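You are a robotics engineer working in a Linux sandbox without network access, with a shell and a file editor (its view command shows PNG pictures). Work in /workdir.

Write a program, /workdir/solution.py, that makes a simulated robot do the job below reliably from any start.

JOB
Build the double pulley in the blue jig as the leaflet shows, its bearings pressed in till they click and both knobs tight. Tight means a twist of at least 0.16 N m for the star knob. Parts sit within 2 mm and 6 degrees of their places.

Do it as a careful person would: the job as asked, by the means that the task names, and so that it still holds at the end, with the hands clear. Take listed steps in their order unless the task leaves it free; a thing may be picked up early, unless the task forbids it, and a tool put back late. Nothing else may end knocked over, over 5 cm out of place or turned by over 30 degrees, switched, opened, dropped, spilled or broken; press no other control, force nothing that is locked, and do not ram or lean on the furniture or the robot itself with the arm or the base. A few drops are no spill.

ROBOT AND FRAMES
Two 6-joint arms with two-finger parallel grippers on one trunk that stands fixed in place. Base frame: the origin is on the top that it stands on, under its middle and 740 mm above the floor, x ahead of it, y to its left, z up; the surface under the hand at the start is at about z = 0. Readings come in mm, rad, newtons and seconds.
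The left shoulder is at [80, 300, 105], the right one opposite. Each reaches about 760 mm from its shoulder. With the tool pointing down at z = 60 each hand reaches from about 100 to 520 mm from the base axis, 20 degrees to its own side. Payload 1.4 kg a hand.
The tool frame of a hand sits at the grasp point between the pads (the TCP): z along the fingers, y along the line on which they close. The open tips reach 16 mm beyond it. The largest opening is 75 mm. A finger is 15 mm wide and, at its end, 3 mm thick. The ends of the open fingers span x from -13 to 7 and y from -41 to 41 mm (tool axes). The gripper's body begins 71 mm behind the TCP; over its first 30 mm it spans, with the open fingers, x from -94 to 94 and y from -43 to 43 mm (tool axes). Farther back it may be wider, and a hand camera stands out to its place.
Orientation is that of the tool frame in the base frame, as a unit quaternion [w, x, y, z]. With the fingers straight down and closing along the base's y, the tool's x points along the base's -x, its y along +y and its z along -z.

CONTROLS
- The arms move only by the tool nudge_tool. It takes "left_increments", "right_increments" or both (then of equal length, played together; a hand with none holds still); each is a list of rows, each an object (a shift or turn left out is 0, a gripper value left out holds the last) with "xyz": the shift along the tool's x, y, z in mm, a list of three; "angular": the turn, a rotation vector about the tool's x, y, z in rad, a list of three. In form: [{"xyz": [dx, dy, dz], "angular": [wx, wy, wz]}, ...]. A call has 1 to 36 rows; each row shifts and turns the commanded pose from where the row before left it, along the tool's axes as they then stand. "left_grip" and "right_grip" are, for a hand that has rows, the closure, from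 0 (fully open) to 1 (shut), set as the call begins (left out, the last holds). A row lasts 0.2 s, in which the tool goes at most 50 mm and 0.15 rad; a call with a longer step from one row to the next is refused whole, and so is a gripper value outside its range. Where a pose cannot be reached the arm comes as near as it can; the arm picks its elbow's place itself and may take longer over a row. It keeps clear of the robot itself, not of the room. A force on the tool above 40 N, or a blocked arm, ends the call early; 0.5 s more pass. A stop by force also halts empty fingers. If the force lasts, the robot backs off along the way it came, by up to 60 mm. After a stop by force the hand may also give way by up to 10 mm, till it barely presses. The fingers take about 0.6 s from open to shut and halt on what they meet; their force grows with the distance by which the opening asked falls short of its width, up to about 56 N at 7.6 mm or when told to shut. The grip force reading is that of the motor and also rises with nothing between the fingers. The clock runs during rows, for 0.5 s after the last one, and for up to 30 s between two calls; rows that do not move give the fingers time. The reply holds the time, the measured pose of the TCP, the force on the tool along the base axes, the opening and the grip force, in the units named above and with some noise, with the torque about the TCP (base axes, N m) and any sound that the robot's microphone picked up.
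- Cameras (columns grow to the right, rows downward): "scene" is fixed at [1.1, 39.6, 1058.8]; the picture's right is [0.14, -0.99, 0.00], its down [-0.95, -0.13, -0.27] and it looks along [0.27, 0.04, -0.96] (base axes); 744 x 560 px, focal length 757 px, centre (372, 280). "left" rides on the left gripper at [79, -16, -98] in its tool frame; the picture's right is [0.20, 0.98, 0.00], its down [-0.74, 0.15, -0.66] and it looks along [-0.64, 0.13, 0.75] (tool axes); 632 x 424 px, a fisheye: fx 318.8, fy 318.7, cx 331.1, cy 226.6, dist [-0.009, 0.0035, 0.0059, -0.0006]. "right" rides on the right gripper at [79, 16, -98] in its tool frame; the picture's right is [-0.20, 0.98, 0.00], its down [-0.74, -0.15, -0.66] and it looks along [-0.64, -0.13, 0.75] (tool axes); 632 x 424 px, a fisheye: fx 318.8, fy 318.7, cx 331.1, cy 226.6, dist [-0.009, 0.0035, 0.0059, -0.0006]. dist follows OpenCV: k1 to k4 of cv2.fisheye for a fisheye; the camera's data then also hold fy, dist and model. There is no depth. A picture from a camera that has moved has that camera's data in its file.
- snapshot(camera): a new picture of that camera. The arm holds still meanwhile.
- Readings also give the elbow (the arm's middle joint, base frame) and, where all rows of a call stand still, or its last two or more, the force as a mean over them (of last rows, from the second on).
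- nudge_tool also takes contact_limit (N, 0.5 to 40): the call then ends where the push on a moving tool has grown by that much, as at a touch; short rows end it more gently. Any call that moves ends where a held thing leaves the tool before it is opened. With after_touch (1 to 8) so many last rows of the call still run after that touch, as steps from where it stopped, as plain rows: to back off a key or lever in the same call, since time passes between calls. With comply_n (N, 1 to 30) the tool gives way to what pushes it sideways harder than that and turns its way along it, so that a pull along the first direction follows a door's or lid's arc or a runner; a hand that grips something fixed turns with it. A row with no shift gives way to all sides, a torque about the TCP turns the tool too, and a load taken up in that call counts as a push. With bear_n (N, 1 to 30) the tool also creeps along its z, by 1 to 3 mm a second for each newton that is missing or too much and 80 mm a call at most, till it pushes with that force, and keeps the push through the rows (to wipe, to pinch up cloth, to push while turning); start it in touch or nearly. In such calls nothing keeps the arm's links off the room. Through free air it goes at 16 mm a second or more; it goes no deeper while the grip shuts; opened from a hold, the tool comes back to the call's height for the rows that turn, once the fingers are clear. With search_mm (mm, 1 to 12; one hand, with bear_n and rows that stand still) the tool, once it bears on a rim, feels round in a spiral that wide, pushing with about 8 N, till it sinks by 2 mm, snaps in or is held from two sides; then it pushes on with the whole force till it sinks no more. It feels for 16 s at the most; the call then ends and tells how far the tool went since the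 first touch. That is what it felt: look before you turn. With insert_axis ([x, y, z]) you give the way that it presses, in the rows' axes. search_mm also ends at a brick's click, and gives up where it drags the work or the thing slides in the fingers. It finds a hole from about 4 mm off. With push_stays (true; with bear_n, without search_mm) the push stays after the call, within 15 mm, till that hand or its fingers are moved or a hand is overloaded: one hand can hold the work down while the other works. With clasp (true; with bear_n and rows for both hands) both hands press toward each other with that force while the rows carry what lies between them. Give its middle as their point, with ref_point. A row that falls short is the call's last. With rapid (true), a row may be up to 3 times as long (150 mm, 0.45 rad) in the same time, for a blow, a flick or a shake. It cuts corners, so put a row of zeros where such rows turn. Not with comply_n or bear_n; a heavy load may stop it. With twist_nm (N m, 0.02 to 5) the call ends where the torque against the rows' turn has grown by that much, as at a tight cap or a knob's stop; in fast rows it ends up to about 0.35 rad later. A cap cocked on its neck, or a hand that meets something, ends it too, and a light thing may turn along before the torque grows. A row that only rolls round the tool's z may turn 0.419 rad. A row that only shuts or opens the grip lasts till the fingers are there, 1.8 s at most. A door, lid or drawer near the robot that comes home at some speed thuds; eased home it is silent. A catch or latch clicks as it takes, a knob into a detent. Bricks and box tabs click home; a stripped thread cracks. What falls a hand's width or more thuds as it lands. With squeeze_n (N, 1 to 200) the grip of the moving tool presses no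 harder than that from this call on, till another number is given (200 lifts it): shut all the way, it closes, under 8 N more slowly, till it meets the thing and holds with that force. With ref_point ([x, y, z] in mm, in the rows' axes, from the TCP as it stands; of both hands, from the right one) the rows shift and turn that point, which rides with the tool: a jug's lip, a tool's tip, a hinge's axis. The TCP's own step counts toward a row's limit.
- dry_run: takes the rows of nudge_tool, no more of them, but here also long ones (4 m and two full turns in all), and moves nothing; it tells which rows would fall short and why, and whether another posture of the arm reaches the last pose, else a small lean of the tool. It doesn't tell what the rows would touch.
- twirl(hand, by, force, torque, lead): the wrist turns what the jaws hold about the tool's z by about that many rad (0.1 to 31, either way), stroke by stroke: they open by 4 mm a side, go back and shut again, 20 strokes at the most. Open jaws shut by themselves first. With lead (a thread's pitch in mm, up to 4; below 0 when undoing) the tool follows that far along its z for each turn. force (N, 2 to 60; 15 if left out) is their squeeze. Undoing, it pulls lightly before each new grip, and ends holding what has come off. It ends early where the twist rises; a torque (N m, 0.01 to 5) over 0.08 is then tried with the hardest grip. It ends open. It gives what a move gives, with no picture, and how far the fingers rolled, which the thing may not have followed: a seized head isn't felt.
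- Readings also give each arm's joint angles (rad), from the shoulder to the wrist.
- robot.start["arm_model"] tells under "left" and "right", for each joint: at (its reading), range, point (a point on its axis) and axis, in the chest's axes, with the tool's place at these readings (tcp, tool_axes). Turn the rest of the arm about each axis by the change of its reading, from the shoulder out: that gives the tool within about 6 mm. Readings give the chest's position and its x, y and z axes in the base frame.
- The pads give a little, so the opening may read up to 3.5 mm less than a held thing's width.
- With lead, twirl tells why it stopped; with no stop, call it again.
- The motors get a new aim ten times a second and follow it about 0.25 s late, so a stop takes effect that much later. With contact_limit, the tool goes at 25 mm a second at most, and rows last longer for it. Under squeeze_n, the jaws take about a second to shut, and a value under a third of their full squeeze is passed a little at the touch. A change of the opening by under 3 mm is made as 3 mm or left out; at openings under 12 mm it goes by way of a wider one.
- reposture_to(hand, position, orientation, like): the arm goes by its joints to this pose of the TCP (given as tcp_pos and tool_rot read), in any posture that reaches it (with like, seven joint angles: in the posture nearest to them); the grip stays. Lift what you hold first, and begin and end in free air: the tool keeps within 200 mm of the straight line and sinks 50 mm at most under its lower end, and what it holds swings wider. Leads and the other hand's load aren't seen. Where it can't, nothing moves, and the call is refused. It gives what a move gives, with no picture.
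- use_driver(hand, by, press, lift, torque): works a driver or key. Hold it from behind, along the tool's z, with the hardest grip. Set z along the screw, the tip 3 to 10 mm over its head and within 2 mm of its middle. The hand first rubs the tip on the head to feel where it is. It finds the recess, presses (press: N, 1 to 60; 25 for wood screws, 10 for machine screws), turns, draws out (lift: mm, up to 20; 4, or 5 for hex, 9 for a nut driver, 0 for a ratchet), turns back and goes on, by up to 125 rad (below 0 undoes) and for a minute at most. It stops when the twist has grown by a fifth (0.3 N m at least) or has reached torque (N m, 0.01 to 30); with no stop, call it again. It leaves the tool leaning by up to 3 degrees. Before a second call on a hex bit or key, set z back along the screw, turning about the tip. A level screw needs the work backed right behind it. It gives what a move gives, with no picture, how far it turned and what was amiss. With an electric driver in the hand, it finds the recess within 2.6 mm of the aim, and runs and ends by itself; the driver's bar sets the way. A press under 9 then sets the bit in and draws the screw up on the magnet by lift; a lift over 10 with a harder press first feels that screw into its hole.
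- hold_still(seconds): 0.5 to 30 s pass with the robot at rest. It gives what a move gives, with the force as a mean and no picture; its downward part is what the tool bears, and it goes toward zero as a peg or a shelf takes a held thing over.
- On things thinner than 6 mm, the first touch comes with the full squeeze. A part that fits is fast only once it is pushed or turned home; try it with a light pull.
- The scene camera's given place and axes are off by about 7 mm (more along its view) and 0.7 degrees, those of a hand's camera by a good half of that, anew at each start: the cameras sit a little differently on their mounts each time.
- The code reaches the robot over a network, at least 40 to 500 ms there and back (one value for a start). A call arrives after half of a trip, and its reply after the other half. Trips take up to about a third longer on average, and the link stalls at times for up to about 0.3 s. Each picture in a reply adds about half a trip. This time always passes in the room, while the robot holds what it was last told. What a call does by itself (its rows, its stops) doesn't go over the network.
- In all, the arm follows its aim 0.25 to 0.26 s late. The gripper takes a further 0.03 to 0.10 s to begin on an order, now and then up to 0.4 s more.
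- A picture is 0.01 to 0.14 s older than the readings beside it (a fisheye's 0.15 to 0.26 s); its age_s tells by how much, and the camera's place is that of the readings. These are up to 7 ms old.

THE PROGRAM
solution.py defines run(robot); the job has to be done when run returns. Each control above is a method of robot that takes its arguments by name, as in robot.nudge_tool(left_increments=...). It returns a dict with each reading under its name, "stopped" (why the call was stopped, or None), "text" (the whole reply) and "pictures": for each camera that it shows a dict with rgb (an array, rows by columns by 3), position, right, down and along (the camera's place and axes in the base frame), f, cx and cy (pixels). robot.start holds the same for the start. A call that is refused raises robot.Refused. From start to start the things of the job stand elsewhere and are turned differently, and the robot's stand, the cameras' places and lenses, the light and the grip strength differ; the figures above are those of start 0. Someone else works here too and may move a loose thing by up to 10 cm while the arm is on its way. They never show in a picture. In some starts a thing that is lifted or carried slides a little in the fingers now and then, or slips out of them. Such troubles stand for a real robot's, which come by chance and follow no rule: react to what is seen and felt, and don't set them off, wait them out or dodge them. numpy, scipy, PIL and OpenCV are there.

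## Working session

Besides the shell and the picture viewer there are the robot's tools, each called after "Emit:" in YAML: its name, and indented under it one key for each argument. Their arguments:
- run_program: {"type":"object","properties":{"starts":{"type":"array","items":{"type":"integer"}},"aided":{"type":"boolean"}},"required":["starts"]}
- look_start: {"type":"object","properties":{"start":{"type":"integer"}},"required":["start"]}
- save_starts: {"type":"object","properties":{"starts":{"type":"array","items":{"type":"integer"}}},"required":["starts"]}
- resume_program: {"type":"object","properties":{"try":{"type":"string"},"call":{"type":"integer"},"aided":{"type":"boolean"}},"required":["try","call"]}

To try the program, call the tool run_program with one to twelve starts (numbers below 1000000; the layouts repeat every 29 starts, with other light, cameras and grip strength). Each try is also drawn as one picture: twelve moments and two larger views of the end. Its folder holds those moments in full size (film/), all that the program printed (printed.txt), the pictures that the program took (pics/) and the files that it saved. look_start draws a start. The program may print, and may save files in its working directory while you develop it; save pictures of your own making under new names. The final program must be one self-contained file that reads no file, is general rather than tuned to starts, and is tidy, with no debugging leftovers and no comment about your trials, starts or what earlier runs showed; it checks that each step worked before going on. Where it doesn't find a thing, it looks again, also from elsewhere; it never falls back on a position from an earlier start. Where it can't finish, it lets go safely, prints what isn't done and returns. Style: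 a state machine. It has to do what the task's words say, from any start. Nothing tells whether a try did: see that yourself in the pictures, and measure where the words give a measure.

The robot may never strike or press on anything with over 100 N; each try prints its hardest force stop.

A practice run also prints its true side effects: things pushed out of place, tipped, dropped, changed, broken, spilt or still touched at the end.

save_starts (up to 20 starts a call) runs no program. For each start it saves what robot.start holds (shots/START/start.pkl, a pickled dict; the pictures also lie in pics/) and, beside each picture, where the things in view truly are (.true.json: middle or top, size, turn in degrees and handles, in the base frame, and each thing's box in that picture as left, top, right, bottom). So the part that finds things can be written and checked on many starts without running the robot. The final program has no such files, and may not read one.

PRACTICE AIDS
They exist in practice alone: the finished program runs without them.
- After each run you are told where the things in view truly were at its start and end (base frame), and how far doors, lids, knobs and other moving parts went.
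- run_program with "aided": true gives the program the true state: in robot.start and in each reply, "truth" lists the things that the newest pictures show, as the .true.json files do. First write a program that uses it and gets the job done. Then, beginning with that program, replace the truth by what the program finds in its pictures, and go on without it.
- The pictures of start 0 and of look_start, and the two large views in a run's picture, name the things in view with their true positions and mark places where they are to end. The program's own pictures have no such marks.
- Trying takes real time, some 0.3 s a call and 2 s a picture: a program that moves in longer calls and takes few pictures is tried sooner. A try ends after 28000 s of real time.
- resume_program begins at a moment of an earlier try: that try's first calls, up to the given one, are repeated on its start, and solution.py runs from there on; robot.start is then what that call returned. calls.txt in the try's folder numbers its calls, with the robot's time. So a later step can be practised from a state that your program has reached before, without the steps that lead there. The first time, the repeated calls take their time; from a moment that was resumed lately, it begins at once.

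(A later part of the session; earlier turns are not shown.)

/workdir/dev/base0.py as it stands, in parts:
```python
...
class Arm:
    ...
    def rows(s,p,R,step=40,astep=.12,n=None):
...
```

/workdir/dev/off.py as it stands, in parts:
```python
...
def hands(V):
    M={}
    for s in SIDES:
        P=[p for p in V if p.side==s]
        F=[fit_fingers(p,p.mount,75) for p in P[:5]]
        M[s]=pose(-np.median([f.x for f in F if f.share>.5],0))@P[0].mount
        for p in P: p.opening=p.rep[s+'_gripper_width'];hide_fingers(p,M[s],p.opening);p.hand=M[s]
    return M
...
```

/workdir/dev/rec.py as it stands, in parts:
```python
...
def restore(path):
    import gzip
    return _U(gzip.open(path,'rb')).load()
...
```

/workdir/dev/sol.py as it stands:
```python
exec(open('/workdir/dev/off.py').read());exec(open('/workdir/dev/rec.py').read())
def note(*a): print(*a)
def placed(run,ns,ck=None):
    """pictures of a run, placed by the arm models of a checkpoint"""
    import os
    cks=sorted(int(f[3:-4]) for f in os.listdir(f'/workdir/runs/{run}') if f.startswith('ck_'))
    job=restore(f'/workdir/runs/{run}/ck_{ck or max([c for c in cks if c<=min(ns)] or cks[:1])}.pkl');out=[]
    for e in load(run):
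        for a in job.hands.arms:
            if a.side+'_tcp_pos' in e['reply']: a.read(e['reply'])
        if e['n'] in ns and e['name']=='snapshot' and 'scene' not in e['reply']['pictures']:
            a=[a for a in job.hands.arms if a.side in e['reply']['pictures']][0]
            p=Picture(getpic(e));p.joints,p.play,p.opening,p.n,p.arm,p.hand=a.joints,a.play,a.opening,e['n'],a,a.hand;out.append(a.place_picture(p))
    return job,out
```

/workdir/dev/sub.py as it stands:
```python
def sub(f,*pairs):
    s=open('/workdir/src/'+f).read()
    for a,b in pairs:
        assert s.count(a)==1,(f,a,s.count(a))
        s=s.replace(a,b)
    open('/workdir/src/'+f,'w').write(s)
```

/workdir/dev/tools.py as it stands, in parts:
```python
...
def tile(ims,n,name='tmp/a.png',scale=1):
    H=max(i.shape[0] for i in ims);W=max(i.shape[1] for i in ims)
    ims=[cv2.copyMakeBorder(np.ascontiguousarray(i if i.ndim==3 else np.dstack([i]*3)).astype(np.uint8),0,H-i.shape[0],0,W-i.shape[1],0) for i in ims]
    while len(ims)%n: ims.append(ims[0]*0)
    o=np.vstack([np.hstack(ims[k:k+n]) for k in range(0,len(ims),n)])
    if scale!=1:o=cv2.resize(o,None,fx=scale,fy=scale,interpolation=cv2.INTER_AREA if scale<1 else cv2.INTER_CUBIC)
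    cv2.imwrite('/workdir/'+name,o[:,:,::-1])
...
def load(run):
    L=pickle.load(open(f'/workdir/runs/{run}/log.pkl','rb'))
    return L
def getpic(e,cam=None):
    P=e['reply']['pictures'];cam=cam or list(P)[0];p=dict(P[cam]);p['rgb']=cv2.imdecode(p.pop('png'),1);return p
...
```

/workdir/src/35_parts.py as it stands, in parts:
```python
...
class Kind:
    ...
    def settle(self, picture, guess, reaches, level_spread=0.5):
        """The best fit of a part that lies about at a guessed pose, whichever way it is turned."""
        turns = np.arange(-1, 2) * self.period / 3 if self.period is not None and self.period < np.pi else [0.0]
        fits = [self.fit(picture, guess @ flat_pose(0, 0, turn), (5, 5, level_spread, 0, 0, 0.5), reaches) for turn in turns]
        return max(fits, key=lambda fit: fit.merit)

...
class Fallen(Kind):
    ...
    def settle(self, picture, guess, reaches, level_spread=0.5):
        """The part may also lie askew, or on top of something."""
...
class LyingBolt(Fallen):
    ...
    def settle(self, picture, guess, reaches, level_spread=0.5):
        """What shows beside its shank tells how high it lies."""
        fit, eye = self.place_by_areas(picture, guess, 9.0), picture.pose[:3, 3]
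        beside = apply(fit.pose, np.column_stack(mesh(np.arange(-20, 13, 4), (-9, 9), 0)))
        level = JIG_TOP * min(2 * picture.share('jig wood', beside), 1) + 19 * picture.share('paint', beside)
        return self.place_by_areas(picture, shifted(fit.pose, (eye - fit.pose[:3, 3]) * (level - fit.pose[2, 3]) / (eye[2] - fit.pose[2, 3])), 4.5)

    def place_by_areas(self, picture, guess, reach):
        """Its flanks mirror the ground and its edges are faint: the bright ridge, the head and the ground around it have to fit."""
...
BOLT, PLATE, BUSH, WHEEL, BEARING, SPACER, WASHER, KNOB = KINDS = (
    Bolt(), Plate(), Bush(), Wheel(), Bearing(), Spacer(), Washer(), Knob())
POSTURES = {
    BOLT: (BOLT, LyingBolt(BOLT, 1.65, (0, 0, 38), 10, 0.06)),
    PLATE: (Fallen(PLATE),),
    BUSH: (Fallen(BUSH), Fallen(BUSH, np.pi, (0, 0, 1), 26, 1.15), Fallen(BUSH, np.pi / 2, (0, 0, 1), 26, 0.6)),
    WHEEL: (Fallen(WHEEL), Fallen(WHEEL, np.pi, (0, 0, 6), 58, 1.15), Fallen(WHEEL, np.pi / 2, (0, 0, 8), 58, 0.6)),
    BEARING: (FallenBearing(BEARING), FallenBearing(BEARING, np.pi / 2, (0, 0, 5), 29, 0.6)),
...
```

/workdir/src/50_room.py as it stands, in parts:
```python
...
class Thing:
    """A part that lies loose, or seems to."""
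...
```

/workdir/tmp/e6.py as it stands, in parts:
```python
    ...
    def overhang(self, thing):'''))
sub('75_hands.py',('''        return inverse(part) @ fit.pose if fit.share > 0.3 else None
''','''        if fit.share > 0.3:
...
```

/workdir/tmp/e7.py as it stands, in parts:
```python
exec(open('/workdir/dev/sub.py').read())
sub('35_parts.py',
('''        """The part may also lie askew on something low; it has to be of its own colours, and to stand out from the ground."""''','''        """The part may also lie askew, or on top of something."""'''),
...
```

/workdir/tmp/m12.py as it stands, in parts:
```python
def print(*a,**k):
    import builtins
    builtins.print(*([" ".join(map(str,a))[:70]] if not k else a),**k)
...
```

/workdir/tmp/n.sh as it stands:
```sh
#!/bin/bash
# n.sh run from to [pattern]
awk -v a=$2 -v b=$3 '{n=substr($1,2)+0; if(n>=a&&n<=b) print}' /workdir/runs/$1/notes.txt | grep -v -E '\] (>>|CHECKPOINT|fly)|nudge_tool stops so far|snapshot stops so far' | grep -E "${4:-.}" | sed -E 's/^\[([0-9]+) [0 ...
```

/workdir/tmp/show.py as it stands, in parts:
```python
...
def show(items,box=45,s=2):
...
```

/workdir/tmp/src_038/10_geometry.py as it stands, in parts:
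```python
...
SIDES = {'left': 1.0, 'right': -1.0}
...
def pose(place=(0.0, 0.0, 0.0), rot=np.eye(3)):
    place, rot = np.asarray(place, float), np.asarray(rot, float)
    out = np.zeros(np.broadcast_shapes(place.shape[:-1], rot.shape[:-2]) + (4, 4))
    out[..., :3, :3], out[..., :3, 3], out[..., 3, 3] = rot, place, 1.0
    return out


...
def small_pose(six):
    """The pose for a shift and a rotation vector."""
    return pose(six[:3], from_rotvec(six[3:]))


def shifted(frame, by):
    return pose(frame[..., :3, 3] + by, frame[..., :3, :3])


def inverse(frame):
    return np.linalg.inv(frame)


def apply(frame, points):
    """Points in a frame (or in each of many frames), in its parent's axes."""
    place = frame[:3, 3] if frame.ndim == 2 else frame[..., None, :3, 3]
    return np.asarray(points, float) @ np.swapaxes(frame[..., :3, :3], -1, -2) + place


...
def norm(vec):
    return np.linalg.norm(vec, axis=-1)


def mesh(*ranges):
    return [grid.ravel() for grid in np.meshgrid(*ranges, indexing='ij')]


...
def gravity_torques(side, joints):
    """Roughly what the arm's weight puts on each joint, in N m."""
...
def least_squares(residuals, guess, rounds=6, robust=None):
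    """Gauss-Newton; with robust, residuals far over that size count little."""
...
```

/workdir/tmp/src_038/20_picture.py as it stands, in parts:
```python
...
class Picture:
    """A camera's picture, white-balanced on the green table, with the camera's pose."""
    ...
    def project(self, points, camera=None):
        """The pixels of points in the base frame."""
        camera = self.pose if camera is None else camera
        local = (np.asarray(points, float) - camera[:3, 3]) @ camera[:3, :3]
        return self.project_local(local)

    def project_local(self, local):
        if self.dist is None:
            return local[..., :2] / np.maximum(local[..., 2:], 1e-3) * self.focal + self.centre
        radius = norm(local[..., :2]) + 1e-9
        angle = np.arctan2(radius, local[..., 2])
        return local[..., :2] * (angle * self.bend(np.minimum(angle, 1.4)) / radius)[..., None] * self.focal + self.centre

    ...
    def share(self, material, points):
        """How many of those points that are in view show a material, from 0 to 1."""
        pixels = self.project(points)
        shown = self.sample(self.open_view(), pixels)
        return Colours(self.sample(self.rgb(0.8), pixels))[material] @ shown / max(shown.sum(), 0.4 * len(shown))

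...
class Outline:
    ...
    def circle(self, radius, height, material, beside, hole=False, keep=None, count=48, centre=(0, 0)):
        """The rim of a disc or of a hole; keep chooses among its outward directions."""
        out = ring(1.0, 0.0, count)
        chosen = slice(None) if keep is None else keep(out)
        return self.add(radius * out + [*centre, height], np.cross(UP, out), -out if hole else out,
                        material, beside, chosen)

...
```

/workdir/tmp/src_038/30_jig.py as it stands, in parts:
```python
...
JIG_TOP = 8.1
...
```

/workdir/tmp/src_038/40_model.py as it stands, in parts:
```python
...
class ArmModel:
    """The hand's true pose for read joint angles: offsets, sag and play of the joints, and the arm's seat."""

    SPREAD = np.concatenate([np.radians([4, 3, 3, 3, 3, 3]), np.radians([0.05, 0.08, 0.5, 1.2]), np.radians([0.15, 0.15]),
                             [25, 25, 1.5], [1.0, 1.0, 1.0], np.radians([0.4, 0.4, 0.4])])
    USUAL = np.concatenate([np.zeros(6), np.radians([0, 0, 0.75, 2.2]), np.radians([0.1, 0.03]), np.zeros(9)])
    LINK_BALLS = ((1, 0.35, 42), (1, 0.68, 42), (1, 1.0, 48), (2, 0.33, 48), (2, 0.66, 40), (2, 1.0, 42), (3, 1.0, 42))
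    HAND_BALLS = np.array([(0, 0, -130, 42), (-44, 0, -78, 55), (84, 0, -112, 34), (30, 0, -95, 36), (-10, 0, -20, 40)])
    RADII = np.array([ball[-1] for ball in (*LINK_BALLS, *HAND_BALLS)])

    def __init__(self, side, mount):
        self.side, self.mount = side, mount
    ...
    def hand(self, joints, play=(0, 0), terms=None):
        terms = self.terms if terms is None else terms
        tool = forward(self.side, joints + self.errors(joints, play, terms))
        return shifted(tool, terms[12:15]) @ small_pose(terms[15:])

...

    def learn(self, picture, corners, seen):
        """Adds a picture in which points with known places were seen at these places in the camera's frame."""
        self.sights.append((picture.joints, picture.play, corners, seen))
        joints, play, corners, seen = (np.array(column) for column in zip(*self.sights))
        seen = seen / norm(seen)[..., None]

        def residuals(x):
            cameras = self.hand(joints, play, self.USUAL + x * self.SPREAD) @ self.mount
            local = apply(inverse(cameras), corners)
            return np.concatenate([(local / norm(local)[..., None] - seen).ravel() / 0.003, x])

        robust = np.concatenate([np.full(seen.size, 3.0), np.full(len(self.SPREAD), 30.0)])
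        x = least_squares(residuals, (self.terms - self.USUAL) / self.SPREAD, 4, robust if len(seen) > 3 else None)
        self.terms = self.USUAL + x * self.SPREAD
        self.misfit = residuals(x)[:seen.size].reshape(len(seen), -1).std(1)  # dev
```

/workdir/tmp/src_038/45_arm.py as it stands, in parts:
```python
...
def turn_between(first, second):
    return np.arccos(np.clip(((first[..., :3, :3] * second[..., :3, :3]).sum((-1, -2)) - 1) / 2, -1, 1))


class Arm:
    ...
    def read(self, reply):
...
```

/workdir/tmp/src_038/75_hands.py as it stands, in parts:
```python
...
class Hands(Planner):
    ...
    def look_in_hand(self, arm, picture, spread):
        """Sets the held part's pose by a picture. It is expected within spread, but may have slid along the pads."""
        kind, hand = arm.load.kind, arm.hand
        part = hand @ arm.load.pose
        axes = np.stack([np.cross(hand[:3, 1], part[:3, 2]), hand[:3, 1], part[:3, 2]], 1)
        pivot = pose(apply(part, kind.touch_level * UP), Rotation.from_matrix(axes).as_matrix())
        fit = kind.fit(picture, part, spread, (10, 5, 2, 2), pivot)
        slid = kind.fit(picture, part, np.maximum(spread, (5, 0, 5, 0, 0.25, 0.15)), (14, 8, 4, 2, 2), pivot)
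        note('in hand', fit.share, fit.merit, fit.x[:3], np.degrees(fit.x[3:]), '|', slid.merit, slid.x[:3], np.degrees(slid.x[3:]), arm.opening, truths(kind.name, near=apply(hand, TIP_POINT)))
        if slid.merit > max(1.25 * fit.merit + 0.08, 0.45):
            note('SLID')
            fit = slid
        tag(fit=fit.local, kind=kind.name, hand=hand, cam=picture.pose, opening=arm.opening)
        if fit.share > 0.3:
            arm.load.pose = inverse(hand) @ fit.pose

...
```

```bash
cd /workdir && python3 - <<'E'
exec(open('/workdir/tmp/show.py').read())
import os,copy
np.set_printoptions(precision=2,suppress=True,linewidth=170)
ims=[]
for run in ('038_start312','038_start314'):
    ck=min(int(f[3:-4]) for f in os.listdir(f'runs/{run}') if f.startswith('ck_'))
    job,pics=placed(run,range(ck+1),ck);arm=job.hands.arms[1];m=arm.model
    print(run,m.misfit)
    for k in np.argsort(-m.misfit)[:3]:
        n=copy.copy(m);n.terms=m.USUAL.copy();n.sights=[]
        for i,s in enumerate(m.sights):
            if i!=k: n.learn(SimpleNamespace(joints=s[0],play=s[1]),s[2],s[3])
        print(' without',k,n.misfit,np.degrees(n.terms[:12]),n.terms[12:15])
    k=m.misfit.argmax()
    for k in np.argsort(-m.misfit)[:2]:
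      p=[p for p in pics if p.arm is arm and np.allclose(p.joints,m.sights[k][0])][0]
      o=p.raw.copy()
      for u in p.project_local(m.sights[k][3]): cv2.circle(o,tuple(int(a) for a in u),3,(255,255,0),1)
      for u in p.project(m.sights[k][2]): cv2.circle(o,tuple(int(a) for a in u),2,(255,0,255),-1)
      print(p.n,p.joints,p.play);ims.append(o)
tile(ims,2)
E
```

```text
038_start312 [0.42 0.96 0.57 3.07 0.46 1.73 1.18 1.13]
 without 3 [0.2  0.4  0.28 0.22 0.29 0.34 0.38] [ 1.69 -0.24 -0.71 -5.77 -2.12 -0.52  0.03 -0.02  0.31  2.05  0.08 -0.03] [-21.75  -5.     0.25]
 without 5 [0.62 1.14 0.59 1.16 1.06 1.63 1.09] [ 0.08 -0.44  0.07 -7.46 -2.05  1.42  0.07 -0.03  0.85  1.27  0.48  0.15] [-32.75   2.38   1.8 ]
 without 6 [0.44 0.88 0.74 1.64 0.55 2.4  1.87] [ 0.3  -0.77  0.54 -7.98 -1.94  0.94  0.09 -0.03  0.7   0.21  0.4   0.03] [-30.75   0.35   1.15]
30 [ 0.69  0.76 -0.69 -0.1   0.47  1.25] [ 1. -1.]
35 [ 1.02  0.63 -0.49 -0.27  0.07  0.15] [ 1. -1.]
038_start314 [0.67 1.06 1.13 1.29 1.01 2.1  0.48 0.83]
 without 5 [0.92 1.02 0.74 0.77 1.06 0.52 0.49] [-1.52  3.14 -3.42  6.65 -2.04  1.41 -0.05 -0.01  1.65 -0.07 -0.3  -0.26] [-6.75  8.56 -2.  ]
 without 3 [0.44 0.46 0.54 0.63 0.52 0.51 0.38] [-3.42  1.9  -1.3   5.57 -1.56  3.02 -0.01 -0.01  1.14  1.81  0.16 -0.05] [-11.77  17.48  -1.14]
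 without 2 [0.53 0.7  1.18 1.29 1.21 0.28 1.04] [-1.6   0.57 -1.01  5.96 -1.62  1.01  0.08 -0.01  1.4  -1.52 -0.12 -0.28] [-1.58 10.81 -1.11]
36 [ 1.27  0.24  0.06 -0.66 -0.37 -1.02] [ 1. -1.]
32 [ 0.8   0.9  -0.98 -0.17  0.46  1.17] [ 1. -1.]
```

View /workdir/tmp/a.png

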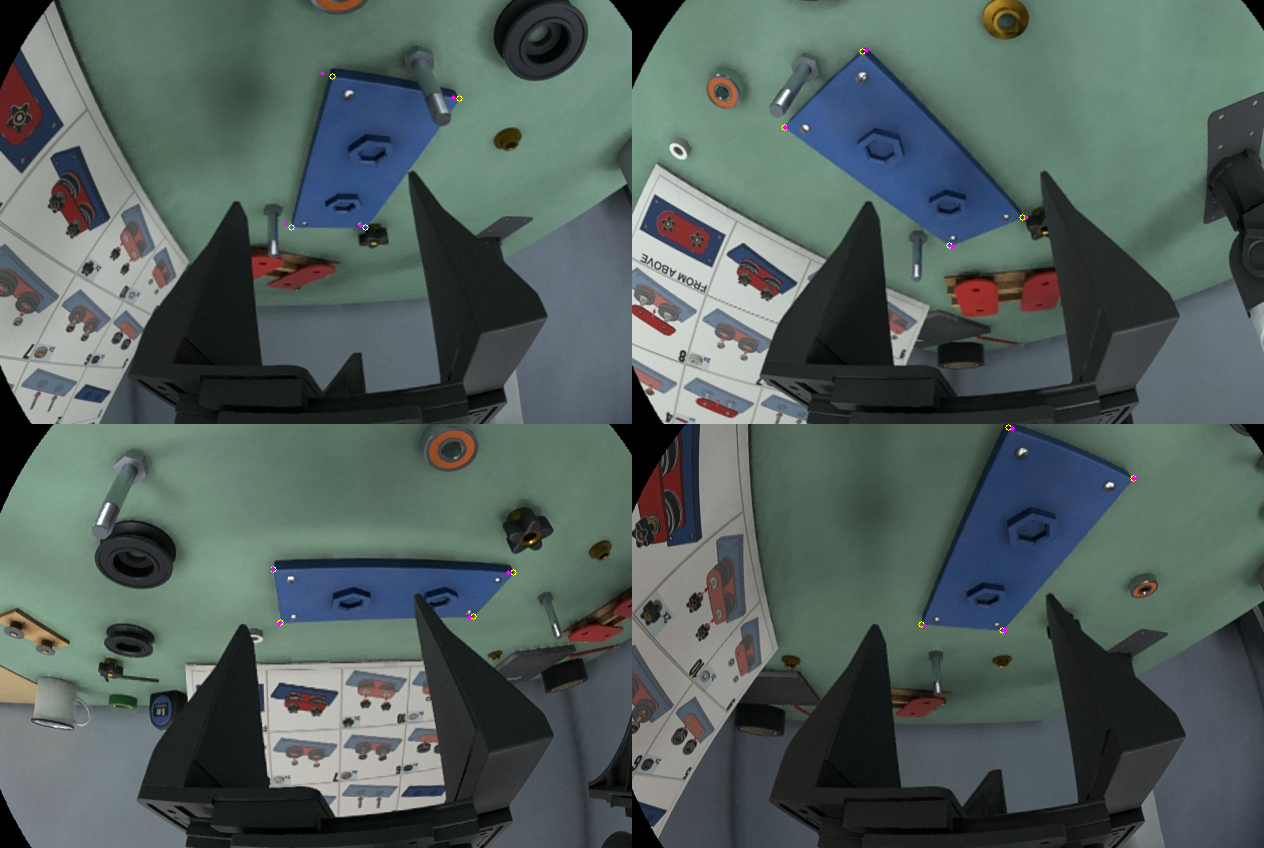

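```bash
cd /workdir && python3 - <<'E'
exec(open('/workdir/tmp/show.py').read())
np.set_printoptions(precision=2,suppress=True,linewidth=190)
for run,a,b in (('038_start312',27,34),('038_start314',27,35)):
    print(run)
    for e in load(run):
        if a<=e['n']<=b:
            r=e['reply'];rows=e['kw'].get('right_increments',[])
            print(e['n'],e['name'],len(rows),list(e['kw'])[0][:5],r['t'],np.array(r['right_joint angles'])[[0,1,3,4,5,6]],np.array(r['right_tcp_pos']),np.array(r['right_wrist_force']),[p.get('age_s') for p in r['pictures'].values()],[round(norm(np.array(x['xyz'])),1) for x in rows[-3:]])
E
W=150 tmp/n.sh 038_start312 20 39; W=150 tmp/n.sh 038_start314 20 39; grep -h '^\[\(2[6-9]\|3[0-3]\) ' runs/038_start31[24]/notes.txt | cut -c1-80
```

```text
038_start312
27 nudge_tool 10 right 43.4 [ 0.48  0.26  1.63  1.23  1.1  -1.27] [ 336.3 -112.6   97.8] [ 0.  -0.3  1.1] [] [np.float64(20.7), np.float64(10.5), np.float64(4.2)]
39 learnt right 356 [0.4 0.9 0.5 3.0 0.4 1.7 1.1 1.1] [0.5 -0.0 -0.3 -7.2 -2.1 0.7 0.0 -0.0 0.8 0.7 0.3 0.0] [-31.2 -1.3 1.3 1.2 0.0 -1.0]
39 jig [325.6 124.5] 0.0 leaflet [508. 152.] 0.0
39 DO axle bolt on the left left 0.1 False [324.1 6.6] 0.0 pitch 0.0
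[26 40s 43] fly right [0.   0.08  inf  inf]
[28 43s 46] fly right [0.   0.08  inf  inf]
[31 48s 50] fly right [0.   0.08  inf  inf]
[33 50s 53] fly right [0.   0.08  inf  inf]
[26 44s 45] fly right [0.   0.08 0.16 0.24]
[28 46s 51] fly right [0.   0.08 0.16 0.24]
[30 50s 54] fly right [0.   0.08 0.16 0.24]
[32 53s 57] fly right [0.   0.08 0.16 0.24]Traceback (most recent call last):
  File "<stdin>", line 8, in <module>
KeyError: 't'
```

```bash
cd /workdir && python3 - <<'E'
exec(open('/workdir/tmp/show.py').read())
np.set_printoptions(precision=2,suppress=True,linewidth=190)
for run,a,b in (('038_start312',27,34),('038_start314',27,33)):
    print(run)
    for e in load(run):
        if a<=e['n']<=b:
            r=e['reply'];rows=e['kw'].get('right_increments',[])
            if 't' not in r: print(e['n'],[p.get('age_s') for p in r['pictures'].values()],[np.array(p['position']) for p in r['pictures'].values()]);continue
            print(e['n'],len(rows),list(e['kw'])[0][:5],r['t'],np.array(r['right_joint angles'])[[0,1,3,4,5,6]],np.array(r['right_tcp_pos']),np.array(r['right_wrist_force']),np.array(r['right_ft_torque']),np.array(r['left_tcp_pos']),np.array(r['left_wrist_force']))
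E
```

```text
038_start312
27 10 right 43.4 [ 0.48  0.26  1.63  1.23  1.1  -1.27] [ 336.3 -112.6   97.8] [ 0.  -0.3  1.1] [-0.08 -0.03  0.01] [271.1 362.2 158.9] [ 0.1 -0.3 -1. ]
28 [0.236] [array([ 351. , -225.5,  152.1])]
29 8 right 46.0 [ 0.69  0.76  0.88  1.47  1.1  -1.25] [376.5  13.5  96.2] [-3.5 -2.6 -1.4] [ 0.   -0.03 -0.02] [271.1 362.2 158.9] [-0.2 -0.4 -1.1]
30 [0.238] [array([412.6, -94.8, 150.4])]
31 4 right 47.6 [ 0.68  0.71  0.95  1.42  1.09 -1.26] [379.2  11.5 101. ] [-4.1 -3.5 -2.3] [ 0.03 -0.03  0.04] [271.1 362.2 158.9] [ 0.4  0.5 -2.6]
32 10 right 50.3 [ 0.74 -0.12  2.06  0.9   1.34 -0.39] [ 245.1 -100.8   93.4] [1.7 0.6 1.1] [0.   0.02 0.05] [271.1 362.2 158.9] [-0.2 -0.5 -1.7]
33 [0.239] [array([ 194.5, -197.3,  157.8])]
34 9 right 53.0 [ 1.02  0.62  1.08  1.3   1.5  -0.15] [274.7  54.6 102.3] [-2.9 -6.  -1.5] [0.03 0.   0.02] [271.1 362.2 158.9] [ 0.7 -0.3 -1.5]
038_start314
27 7 right 46.5 [ 0.83 -0.03  1.69  1.41  1.55 -0.73] [ 244.8 -135.8  164.2] [1.1 1.3 0.7] [-0.02  0.04 -0.02] [253.8 362.3 157.7] [ 0.1 -0.2 -1.1]
28 [0.203] [array([ 225. , -220.8,  255.7])]
29 8 right 50.1 [ 0.47  0.38  1.43  1.22  1.08 -1.53] [395.3 -86.4 111.3] [-4.9 -2.3 -1.6] [ 0.03  0.03 -0.03] [253.8 362.3 157.7] [-0.6 -0.1 -1.7]
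30 [0.22] [array([ 425.6, -200.1,  158.9])]
31 9 right 53.1 [ 0.8   0.9   0.59  1.41  1.11 -1.18] [389.7  90.1 113.7] [-5.4 -5.5 -2.2] [ 0.   -0.01 -0.02] [253.7 362.3 157.7] [-0.6  0.1 -1.7]
32 [0.22] [array([422.6, -23.6, 158.9])]
33 14 right 57.2 [ 0.96 -0.27  2.19  0.67  1.44 -0.21] [215.5 -54.9 106.2] [0.8 1.8 1.8] [-0.06  0.    0.03] [253.8 362.3 157.7] [ 0.5 -0.4 -0.6]
```

```bash
cd /workdir && cat src/10_geometry.py | sed -n '/^def least_squares/,$p'; cat > tmp/t17.py <<'E'
exec(open('/workdir/dev/sol.py').read())
import os,glob,pickle
out=[]
for d in sorted(glob.glob('runs/0[23][0-9]_*')):
    if int(d[5:8])<23 or not os.path.exists(d+'/notes.txt') or 'learnt' not in open(d+'/notes.txt').read(): continue
    cks=sorted(int(f[3:-4]) for f in os.listdir(d) if f.startswith('ck_'))
    if not cks: continue
    try: job=restore(f'{d}/ck_{cks[0]}.pkl')
    except Exception as e: print(d,e);continue
    for a in job.hands.arms: out.append((d[5:],a.side,a.model.mount,a.model.sights,a.model.terms))
pickle.dump(out,open('tmp/sights.pkl','wb'));print(len(out))
E
python3 tmp/t17.py | tail -3
```

```text
def least_squares(residuals, guess, rounds=6, robust=None):
    """Gauss-Newton; with robust, residuals far over that size count little."""
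    x = np.array(guess, float)
    for _ in range(rounds):
        now = residuals(x)
        slopes = np.stack([(residuals(x + step) - now) / 1e-4 for step in 1e-4 * np.eye(len(x))], 1)
        weights = 1 / (1 + (now / robust) ** 2) if robust is not None else np.ones(len(now))
        weighted = slopes * weights[:, None]
        x = x - np.linalg.solve(weighted.T @ slopes + 1e-9 * np.eye(len(x)), weighted.T @ now)
    return x


100
```

```bash
cd /workdir && grep -n -A22 '^def gravity_torques' src/10_geometry.py; cat > tmp/t18.py <<'E'
exec(open('/workdir/dev/sol.py').read())
import pickle
np.set_printoptions(precision=2,suppress=True,linewidth=190)
S=pickle.load(open('tmp/sights.pkl','rb'))
for name,side,mount,sights,terms in S:
    if name in('038_start312','038_start314') and side=='right':
        J=np.array([s[0] for s in sights]);print(name);print(np.c_[J,gravity_torques(side,J)[:,1:5]])
T=np.vstack([gravity_torques(side,np.array([s[0] for s in sights])) for _,side,_,sights,_ in S])
print(np.percentile(T,[0,1,5,25,50,75,95,99,100],axis=0).T)
E
python3 tmp/t18.py
```

```text
168:def gravity_torques(side, joints):
169-    """Roughly what the arm's weight puts on each joint, in N m."""
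170-    places, axes, tool = chain(side, joints)
171-    at = [places[..., k, :] for k in range(6)]
172-    masses = ((1.2, (at[1] + at[2]) / 2, 1), (1.0, (at[2] + at[3]) / 2, 2), (0.45, at[3], 2),
173-              (0.4, at[4], 3), (0.8, at[5] + 60 * tool[..., :3, 2], 5))
174-    torques = np.zeros(np.shape(joints))
175-    for mass, centre, last in masses:
176-        torque = (np.cross(centre[..., None, :] - places, -9.81e-3 * mass * UP) * axes).sum(-1)
177-        torques[..., :last + 1] += torque[..., :last + 1]
178-    return torques
179-
180-
181-def least_squares(residuals, guess, rounds=6, robust=None):
182-    """Gauss-Newton; with robust, residuals far over that size count little."""
183-    x = np.array(guess, float)
184-    for _ in range(rounds):
185-        now = residuals(x)
186-        slopes = np.stack([(residuals(x + step) - now) / 1e-4 for step in 1e-4 * np.eye(len(x))], 1)
187-        weights = 1 / (1 + (now / robust) ** 2) if robust is not None else np.ones(len(now))
188-        weighted = slopes * weights[:, None]
189-        x = x - np.linalg.solve(weighted.T @ slopes + 1e-9 * np.eye(len(x)), weighted.T @ now)
190-    return x
038_start312
[[ 0.49 -0.    0.12 -0.13  0.    0.01  5.28  5.29  0.01 -0.  ]
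 [ 0.98  0.03  0.08 -0.1   0.    0.16  5.49  5.27 -0.01 -0.  ]
 [ 0.48  0.26  0.06 -0.34  0.47  1.27  7.52  5.33  0.02 -0.21]
 [ 0.69  0.76 -0.69 -0.1   0.47  1.25 11.1   5.28  0.03 -0.21]
 [ 0.74 -0.12  0.49 -0.67  0.23  0.39  4.66  5.67  0.4  -0.1 ]
 [ 1.02  0.63 -0.49 -0.27  0.07  0.15 10.4   5.47  0.18 -0.03]
 [ 1.16  0.81 -0.79 -0.17 -0.36 -0.93 11.47  5.39  0.2   0.16]
 [ 1.18  0.34 -0.04 -0.43 -0.35 -0.95  8.31  5.48  0.17  0.16]]
038_start314
[[ 0.5   0.02  0.1  -0.12  0.   -0.    5.42  5.28 -0.   -0.  ]
 [ 0.83 -0.03  0.12 -0.16  0.02  0.73  5.09  5.36  0.1  -0.01]
 [ 0.47  0.38 -0.14 -0.35  0.49  1.53  8.57  5.47  0.15 -0.22]
 [ 0.8   0.9  -0.98 -0.17  0.46  1.17 11.94  5.36  0.33 -0.2 ]
 [ 0.96 -0.27  0.62 -0.9   0.13  0.21  3.72  6.    0.71 -0.05]
 [ 1.27  0.24  0.06 -0.66 -0.37 -1.02  7.81  5.77  0.46  0.16]
 [ 1.26  0.93 -1.04 -0.16 -0.4  -1.22 12.08  5.34  0.36  0.18]
 [ 0.98  0.63 -0.47 -0.33  0.17 -1.98 10.5   5.52  0.22 -0.08]]
[[ 0.    0.    0.    0.    0.    0.    0.    0.    0.  ]
 [-0.26  0.63  1.46  5.3   5.67  9.35 11.34 11.93 12.25]
 [ 5.05  5.1   5.17  5.28  5.32  5.48  5.89  5.95  6.  ]
 [-0.26 -0.21 -0.15 -0.    0.05  0.25  0.58  0.64  0.71]
 [-0.23 -0.22 -0.21 -0.08  0.    0.08  0.21  0.22  0.24]
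 [-0.   -0.   -0.   -0.    0.    0.    0.    0.    0.  ]]
```

```bash
cd /workdir && cat > tmp/t18.py <<'E'
exec(open('/workdir/dev/sol.py').read())
import pickle
np.set_printoptions(precision=2,suppress=True,linewidth=190)
S=pickle.load(open('tmp/sights.pkl','rb'))
def fit(entry,extra,n,spread=1.0):
    name,side,mount,sights,terms=entry;m=ArmModel(side,mount)
    joints,play,corners,seen=(np.array(c) for c in zip(*sights));seen=seen/norm(seen)[...,None];N=len(m.SPREAD)
    def res(x):
        cams=m.hand(joints+extra(joints,side,np.radians(spread)*x[N:]),play,m.USUAL+x[:N]*m.SPREAD)@mount
        local=apply(inverse(cams),corners)
        return np.concatenate([(local/norm(local)[...,None]-seen).ravel()/0.003,x])
    x=least_squares(res,np.r_[(terms-m.USUAL)/m.SPREAD,np.zeros(n)],3);r=res(x)
    return (r**2).sum(),x[N:]*spread,r[:seen.size].reshape(len(seen),-1).std(1),np.degrees((m.USUAL+x[:N]*m.SPREAD)[:12])
if __name__=='__main__':
  for e in S:
    if e[0] in('038_start312','038_start314') and e[1]=='right':
        print(e[0],fit(e,lambda j,s,x:0,0))
        for k in range(6):
            def ex(j,s,x): d=0*j;d[3,k]=x[0];return d
            print(' sight3 joint',k,*fit(e,ex,1,3))
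        for k in range(6):
            def ex(j,s,x): d=0*j;d[:,k]=x[0]*j[:,k];return d
            print(' scale joint',k,*fit(e,ex,1,3)[:2])
E
python3 tmp/t18.py
```

```text
038_start312 (np.float64(275.7754599238347), array([], dtype=float64), array([0.57, 1.21, 0.66, 1.67, 0.49, 2.22, 1.47, 1.43]), array([ 0.39, -0.02,  0.25, -8.12, -2.29,  1.08,  0.06, -0.05,  1.  , -0.6 ,  0.42,  0.11]))
 sight3 joint 0 81.05550332441618 [-1.43] [0.37 0.77 0.44 1.63 0.44 0.96 0.61 0.46] [ 1.76 -1.    0.1  -6.62 -2.36 -0.04  0.08 -0.03  0.53  0.67  0.14  0.04]
 sight3 joint 1 237.27543794130443 [0.59] [0.47 1.1  0.87 1.95 0.51 2.18 1.18 1.25] [ 0.77 -0.29  0.58 -8.   -2.12  0.82  0.04 -0.05  0.98 -0.66  0.39  0.06]
 sight3 joint 2 273.57736483849044 [-0.15] [0.57 1.19 0.72 1.63 0.5  2.14 1.47 1.44] [ 0.34  0.06  0.09 -8.03 -2.31  1.07  0.06 -0.05  0.97 -0.42  0.42  0.12]
 sight3 joint 3 200.86002001167452 [-1.1] [0.41 0.87 1.15 1.58 0.54 1.32 1.13 1.28] [ 0.44  0.53 -0.96 -6.9  -2.34  0.6   0.05 -0.03  0.7   1.14  0.32  0.1 ]
 sight3 joint 4 95.69745129851624 [-2.15] [0.32 0.76 1.   1.46 0.51 1.11 0.56 0.6 ] [ 1.65 -0.63  0.4  -6.88 -2.06 -0.05  0.03 -0.03  0.51  0.33  0.19 -0.03]
 sight3 joint 5 274.57053439496843 [0.32] [0.55 1.21 0.61 1.73 0.48 2.2  1.44 1.42] [ 0.38 -0.03  0.23 -8.04 -2.28  1.03  0.06 -0.05  1.   -0.47  0.42  0.09]
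 scale joint 0 263.0356156461737 [0.83]
 scale joint 1 269.8389019393149 [0.99]
 scale joint 2 266.2227169344714 [0.9]
 scale joint 3 273.75919798051757 [-0.56]
 scale joint 4 269.65330463561816 [1.55]
 scale joint 5 275.70095888010314 [-0.04]
038_start314 (np.float64(203.74523144631274), array([], dtype=float64), array([0.76, 1.05, 1.11, 1.08, 1.04, 1.69, 0.55, 0.81]), array([-1.57,  0.52, -1.38,  5.91, -1.71,  1.11,  0.08, -0.02,  1.97, -0.65, -0.17, -0.27]))
 sight3 joint 0 103.40607019948125 [1.32] [0.56 0.59 1.22 1.11 0.82 0.75 0.51 0.68] [-2.9   1.91 -2.42  6.29 -1.68  2.04  0.01  0.02  1.49  0.89  0.11 -0.07]
 sight3 joint 1 199.8035285258855 [-0.2] [0.74 1.05 1.15 1.25 1.03 1.61 0.53 0.75] [-1.66  0.59 -1.54  5.95 -1.8   1.18  0.09 -0.02  2.03 -0.76 -0.16 -0.26]
 sight3 joint 2 196.47379307189382 [0.35] [0.75 1.01 1.02 0.95 0.99 1.72 0.61 0.9 ] [-1.56  0.4  -1.01  5.75 -1.61  1.19  0.07 -0.04  1.86 -0.34 -0.18 -0.28]
 sight3 joint 3 150.70379354094678 [1.05] [0.66 0.89 0.79 1.09 0.76 1.48 0.64 0.98] [-1.96  0.36 -0.33  5.29 -1.56  1.81  0.06 -0.05  1.68  0.26 -0.15 -0.27]
 sight3 joint 4 154.47702523581262 [1.24] [0.59 0.84 1.32 1.45 0.91 1.17 0.62 0.55] [-2.28  1.19 -2.15  6.08 -1.88  1.67  0.07  0.02  1.91 -0.26 -0.04 -0.15]
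 sight3 joint 5 201.7185650229383 [-0.36] [0.76 1.07 1.07 1.24 1.03 1.71 0.54 0.75] [-1.58  0.6  -1.39  5.81 -1.71  1.21  0.07 -0.02  1.95 -0.77 -0.17 -0.25]
 scale joint 0 198.78445313681948 [-0.49]
 scale joint 1 203.65503344872656 [0.1]
 scale joint 2 192.1281407221375 [-1.03]
 scale joint 3 201.1455203669154 [0.63]
 scale joint 4 195.6527406140808 [1.68]
 scale joint 5 200.7841113844529 [-0.14]
```

```bash
cd /workdir && python3 - <<'E'
exec(open('/workdir/tmp/show.py').read())
np.set_printoptions(precision=2,suppress=True,linewidth=190)
def P(p): return pose(p['position'],np.stack([p['right'],p['down'],p['along']],1))
for run in ('038_start312','038_start314','038_start302'):
    T={};M={};out=[]
    for e in load(run):
        r=e['reply']
        for s in SIDES:
            if s+'_tcp_pos' in r:
                w,x,y,z=r[s+'_tool_rot'];T[s]=pose(r[s+'_tcp_pos'],Rotation.from_quat([x,y,z,w]).as_matrix())
            if s in r['pictures']:
                m=inverse(T[s])@P(r['pictures'][s]);M.setdefault(s,m);out.append((round(norm(m[:3,3]-M[s][:3,3]),2),e['n']))
    print(run,[(float(a),b) for a,b in sorted(out)[::-1][:5]],[(float(a),b) for a,b in out if b in(28,30,32,33)])
ims=[]
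for run,n in (('038_start312',28),('038_start312',30),('038_start314',30),('038_start314',32)):
    e={e['n']:e for e in load(run)}[n];ims.append(Picture(getpic(e)).raw)
tile(ims,2)
E
```

```text
038_start312 [(1.21, 464), (1.07, 480), (0.93, 817), (0.89, 510), (0.89, 137)] [(0.3, 28), (0.37, 30), (0.66, 33)]
038_start314 [(1.15, 510), (0.95, 521), (0.95, 62), (0.89, 640), (0.87, 638)] [(0.19, 28), (0.73, 30), (0.46, 32)]
038_start302 [(1.48, 45), (1.19, 425), (0.99, 309), (0.99, 69), (0.97, 423)] [(0.41, 28), (0.73, 30), (0.17, 32)]
```

View /workdir/tmp/a.png

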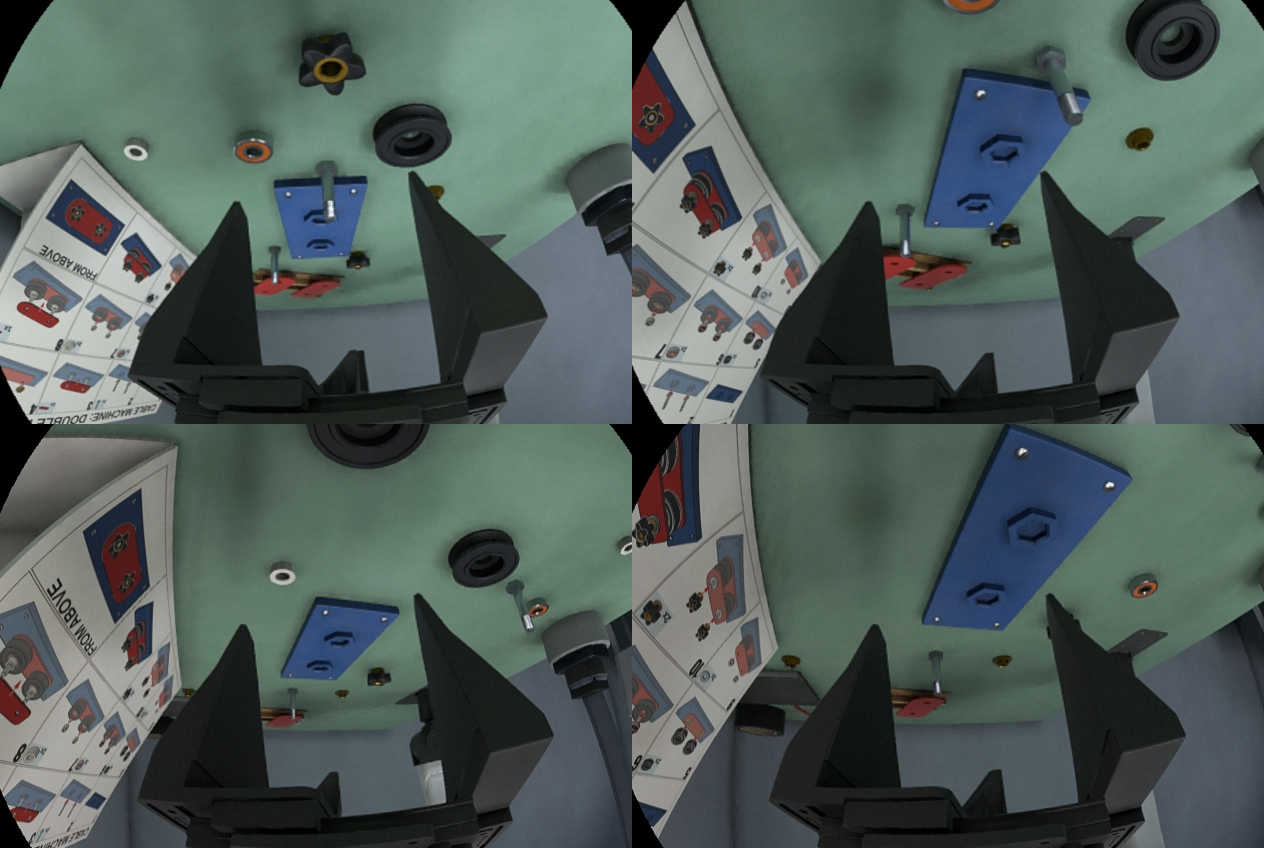

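```bash
cd /workdir && python3 - <<'E'
exec(open('dev/sub.py').read())
s=open('src/40_model.py').read()
i=s.index('    def learn(self')
s=s[:i]+'''    def fit(self, sights):
        """The terms that explain these sights best, after the misfit that they leave."""
        joints, play, corners, seen = (np.array(column) for column in zip(*sights))
        seen = seen / norm(seen)[..., None]

        def residuals(x):
            cameras = self.hand(joints, play, self.USUAL + x * self.SPREAD) @ self.mount
            local = apply(inverse(cameras), corners)
            return np.concatenate([(local / norm(local)[..., None] - seen).ravel() / 0.003, x])

        robust = np.concatenate([np.full(seen.size, 3.0), np.full(len(self.SPREAD), 30.0)])
        x = least_squares(residuals, (self.terms - self.USUAL) / self.SPREAD, 4, robust if len(seen) > 3 else None)
        return residuals(x).std(), self.USUAL + x * self.SPREAD

    def learn(self, picture, corners, seen):
        """Adds a picture in which points with known places were seen at these places in the camera's frame.

        Where the sights disagree, the one that fits least is left out."""
        self.sights.append((picture.joints, picture.play, corners, seen))
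        misfit, self.terms = self.fit(self.sights)
        if misfit > 0.8 and len(self.sights) > 6:
            fits = [self.fit(self.sights[:k] + self.sights[k + 1:]) for k in range(len(self.sights))]
            misfit, self.terms = min(fits, key=lambda fit: fit[0])
        self.misfit = misfit  # dev


'''
s=s.replace("np.radians([0.05, 0.08, 0.5, 1.2]), np.radians([0.15, 0.15])","np.radians([0.05, 0.08, 0.5, 1.2]), np.radians([0.06, 0.08])")
open('src/40_model.py','w').write(s)
sub('35_parts.py',("""        \"\"\"What shows beside its shank tells how high it lies.\"\"\"
""","""        \"\"\"What shows beside its shank tells how high it lies; a plate there may be on its rest or on the table.\"\"\"
"""),("""        level = JIG_TOP * min(2 * picture.share('jig wood', beside), 1) + 19 * picture.share('paint', beside)
        return self.place_by_areas(picture, shifted(fit.pose, (eye - fit.pose[:3, 3]) * (level - fit.pose[2, 3]) / (eye[2] - fit.pose[2, 3])), 4.5)
""","""        ground, plate = JIG_TOP * min(2 * picture.share('jig wood', beside), 1), picture.share('paint', beside)
        sight = (eye - fit.pose[:3, 3]) / (eye[2] - fit.pose[2, 3])
        return max((self.place_by_areas(picture, shifted(fit.pose, (level - fit.pose[2, 3]) * sight), 4.5)
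                    for level in {ground + plate * (PLATE.height + under) for under in (0, PLATE.rests_at)}), key=lambda fit: fit.merit)
"""))
sub('75_hands.py',("""        slid = kind.fit(picture, part, np.maximum(spread, (5, 0, 5, 0, 0.25, 0.15)), (14, 8, 4, 2, 2), pivot)
""","""        slides = [pose()] + [pivot @ small_pose([0, 0, -drop, 0, tilt, 0]) @ inverse(pivot)
                             for drop, tilt in zip(*mesh((3, 8), (-0.2, 0, 0.2))) if fit.merit < 0.3]
        slid = max((kind.fit(picture, slide @ part, np.maximum(spread, (5, 0, 5, 0, 0.25, 0.15)), (14, 8, 4, 2, 2), slide @ pivot)
                    for slide in slides), key=lambda fit: fit.merit)
"""))
E
cat > tmp/t19.py <<'E'
exec(open('/workdir/tmp/show.py').read())
import pickle,glob,re,os
np.set_printoptions(precision=2,suppress=True,linewidth=190)
S=pickle.load(open('tmp/sights.pkl','rb'));R=[]
for name,side,mount,sights,terms in S[-40:]:
    m=ArmModel(side,mount);m.terms=terms;a=m.fit(sights)[0];m.sights=sights[:-1];s=sights[-1];m.learn(SimpleNamespace(joints=s[0],play=s[1]),s[2],s[3]);R.append((round(a,2),round(m.misfit,2),name,np.degrees(m.terms[10:12])))
for r in sorted(R,key=lambda r:-r[0])[:5]: print(*r)
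# lying bolt
L={e['n']:e for e in load('038_start307')}
job,pics=placed('038_start307',[176,178,195,197,215,217,236,238,311,313,317])
for p in pics:
    g=p.pose@L[p.n]['tags']['fit'];f=POSTURES[BOLT][1].settle(p,g,(6,3,2));print(p.n,g[:3,3],f.pose[:3,3],round(f.share,2))
E
python3 tmp/t19.py; grep -h 'in hand' runs/02[3-9]_*/notes.txt runs/03*/notes.txt | wc -l;  grep 'in hand' runs/02[3-9]_*/notes.txt runs/03*/notes.txt | awk '$7<0.3' | sed -E 's/ +/ /g; s/runs.//; s/.notes.txt//' | cut -c1-210 | head -40
```

```text
2.06 0.39 038_start312 [ 0.09 -0.  ]
1.43 0.56 038_start314 [ 0.15 -0.02]
0.65 0.65 033_start184 [0.1  0.01]
0.6 0.6 038_start307 [0.06 0.02]
0.54 0.54 038_start309 [0.11 0.1 ]
176 [423.12  97.3   18.33] [425.8   99.96   3.01] 0.92
178 [421.38  97.31  19.  ] [427.37  99.36   3.04] 0.84
195 [418.88 100.21  17.94] [426.53 100.46   2.83] 0.77
197 [415.75 100.2   16.89] [429.21  98.77   2.67] 0.69
215 [421.33  97.79  19.  ] [427.86 101.47   3.  ] 0.84
217 [419.28  93.73  19.  ] [426.81  98.88   3.  ] 0.74
236 [418.18  99.73  19.  ] [427.51 101.72   3.  ] 0.76
238 [415.91 100.22  16.89] [428.09 101.68   2.67] 0.69
311 [429.68 105.75  15.08] [426.31 100.81   2.56] 0.9
313 [427.28 102.78  12.18] [427.26 102.71  11.71] 0.7
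317 [431.57 106.2   14.85] [431.52 106.15  14.68] 0.9
1470
024_start87:[200 320s 276] in hand 0.42 0.29 [-3.94 0.14 -1.43] [ 0.12 -0.21] | 0.38 [-5.13 0.1 0.02] [ 0.25 -3.77] 57.0 <149,-154 z0-17 y150 t1>
024_start87:[256 405s 350] in hand 0.1 0.09 [0.12 0.04 0.29] [ 0.02 -0. ] | 0.09 [-0.2 0.01 0.4 ] [0.01 0.07] 28.3 <257,-6 z0-10 y-35 t0>
027_start95:[80 148s 179] in hand 0.0 0.0 [0.13 0.02 0.72] [ 0. -0.17 0.04] | 0.75 [-1.96 -0.09 -9. ] [-0.04 -2.24 -7.07] 8.4 <278,-63 z16-68 y-159 t1>
028_start124:[56 96s 118] in hand 0.13 0.09 [-0.08 -0.02 -0.46] [-0.01 0.08 0.06] | 0.13 [4.16 0.04 4.78] [ 0.01 -4.7 -4.39] 8.4 <278,15 z10-61 y-33 t0>
028_start124:[220 325s 353] in hand 0.27 0.26 [-0.03 -0.03 -0.25] [-0.01 -0.01 -0.09] | 0.32 [ 0.5 -0.01 0.7 ] [-0. 3.05 -1.93] 8.4 <277,-64 z26-78 y-91 t0>
028_start124:[474 630s 746] in hand 0.23 0.19 [0.32 0.29 0.76] [ 0.09 -0.17] | 0.23 [1. 0.29 0.97] [-0.08 -2.74] 28.3 <167,-293 z1-11 y-28 t0>
028_start124:[478 638s 756] in hand 0.11 0.1 [0.03 0.02 1.18] [0.04 0.45] | 0.11 [-0.39 0. 1.25] [0.02 1.24] 28.3 <279,-66 z72-83 y68 t1>
028_start174:[81 137s 150] in hand 0.31 0.28 [-0.05 0.09 0.03] [0.04 0.12 0.02] | 0.27 [ 3.12 -0.07 -0.77] [-0.01 -5.74 1.16] 8.4 <327,-16 z25-77 y-87 t2>
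038_start308:[501 710s 1029] in hand 0.07 0.06 [ 0.1 -0.14 -0.26] [0. 0. 0.15] | 0.11 [-4.38 -0.07 1.85] [-0. 8.05 7.78] 35.3 <323,63 z59-87 y144 t10>
```

```bash
cd /workdir && cat > tmp/t20.py <<'E'
exec(open('/workdir/tmp/show.py').read())
np.set_printoptions(precision=2,suppress=True,linewidth=190)
def note(*a):
    if a[0]=='in hand': print('  merit %.2f slid %.2f'%(a[2],a[6]),end=' ')
    else: print(a[0],end=' ')
for run,ns in (('024_start87',[200,256]),('028_start124',[56,220,474,478]),('028_start174',[81]),('038_start308',[501])):
    L={e['n']:e for e in load(run)}
    job,pics=placed(run,ns)
    for p in pics:
        t=L[p.n]['tags'];arm=p.arm;arm.joints,arm.play=p.joints,p.play
        arm.load=Thing(NAMES[t['kind']],inverse(arm.hand)@p.pose@t['fit']);was=arm.load.pose
        print(run,p.n,t['kind'],end='');job.hands.look_in_hand(arm,p,(0.5,0.3,1.5,0.005,0.02,0.02))
        print(arm.load.pose[:3,3]-was[:3,3],np.degrees(turn_between(arm.load.pose,was)).round(1))
tile(show([('024_start87',[256]),('028_start124',[56,220,474,478]),('028_start174',[81])],60,2),3)
E
python3 tmp/t20.py
```

```text
Traceback (most recent call last):
  File "/workdir/tmp/t20.py", line 8, in <module>
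    job,pics=placed(run,ns)
             ~~~~~~^^^^^^^^
  File "<string>", line 7, in placed
ValueError: max() iterable argument is empty
```

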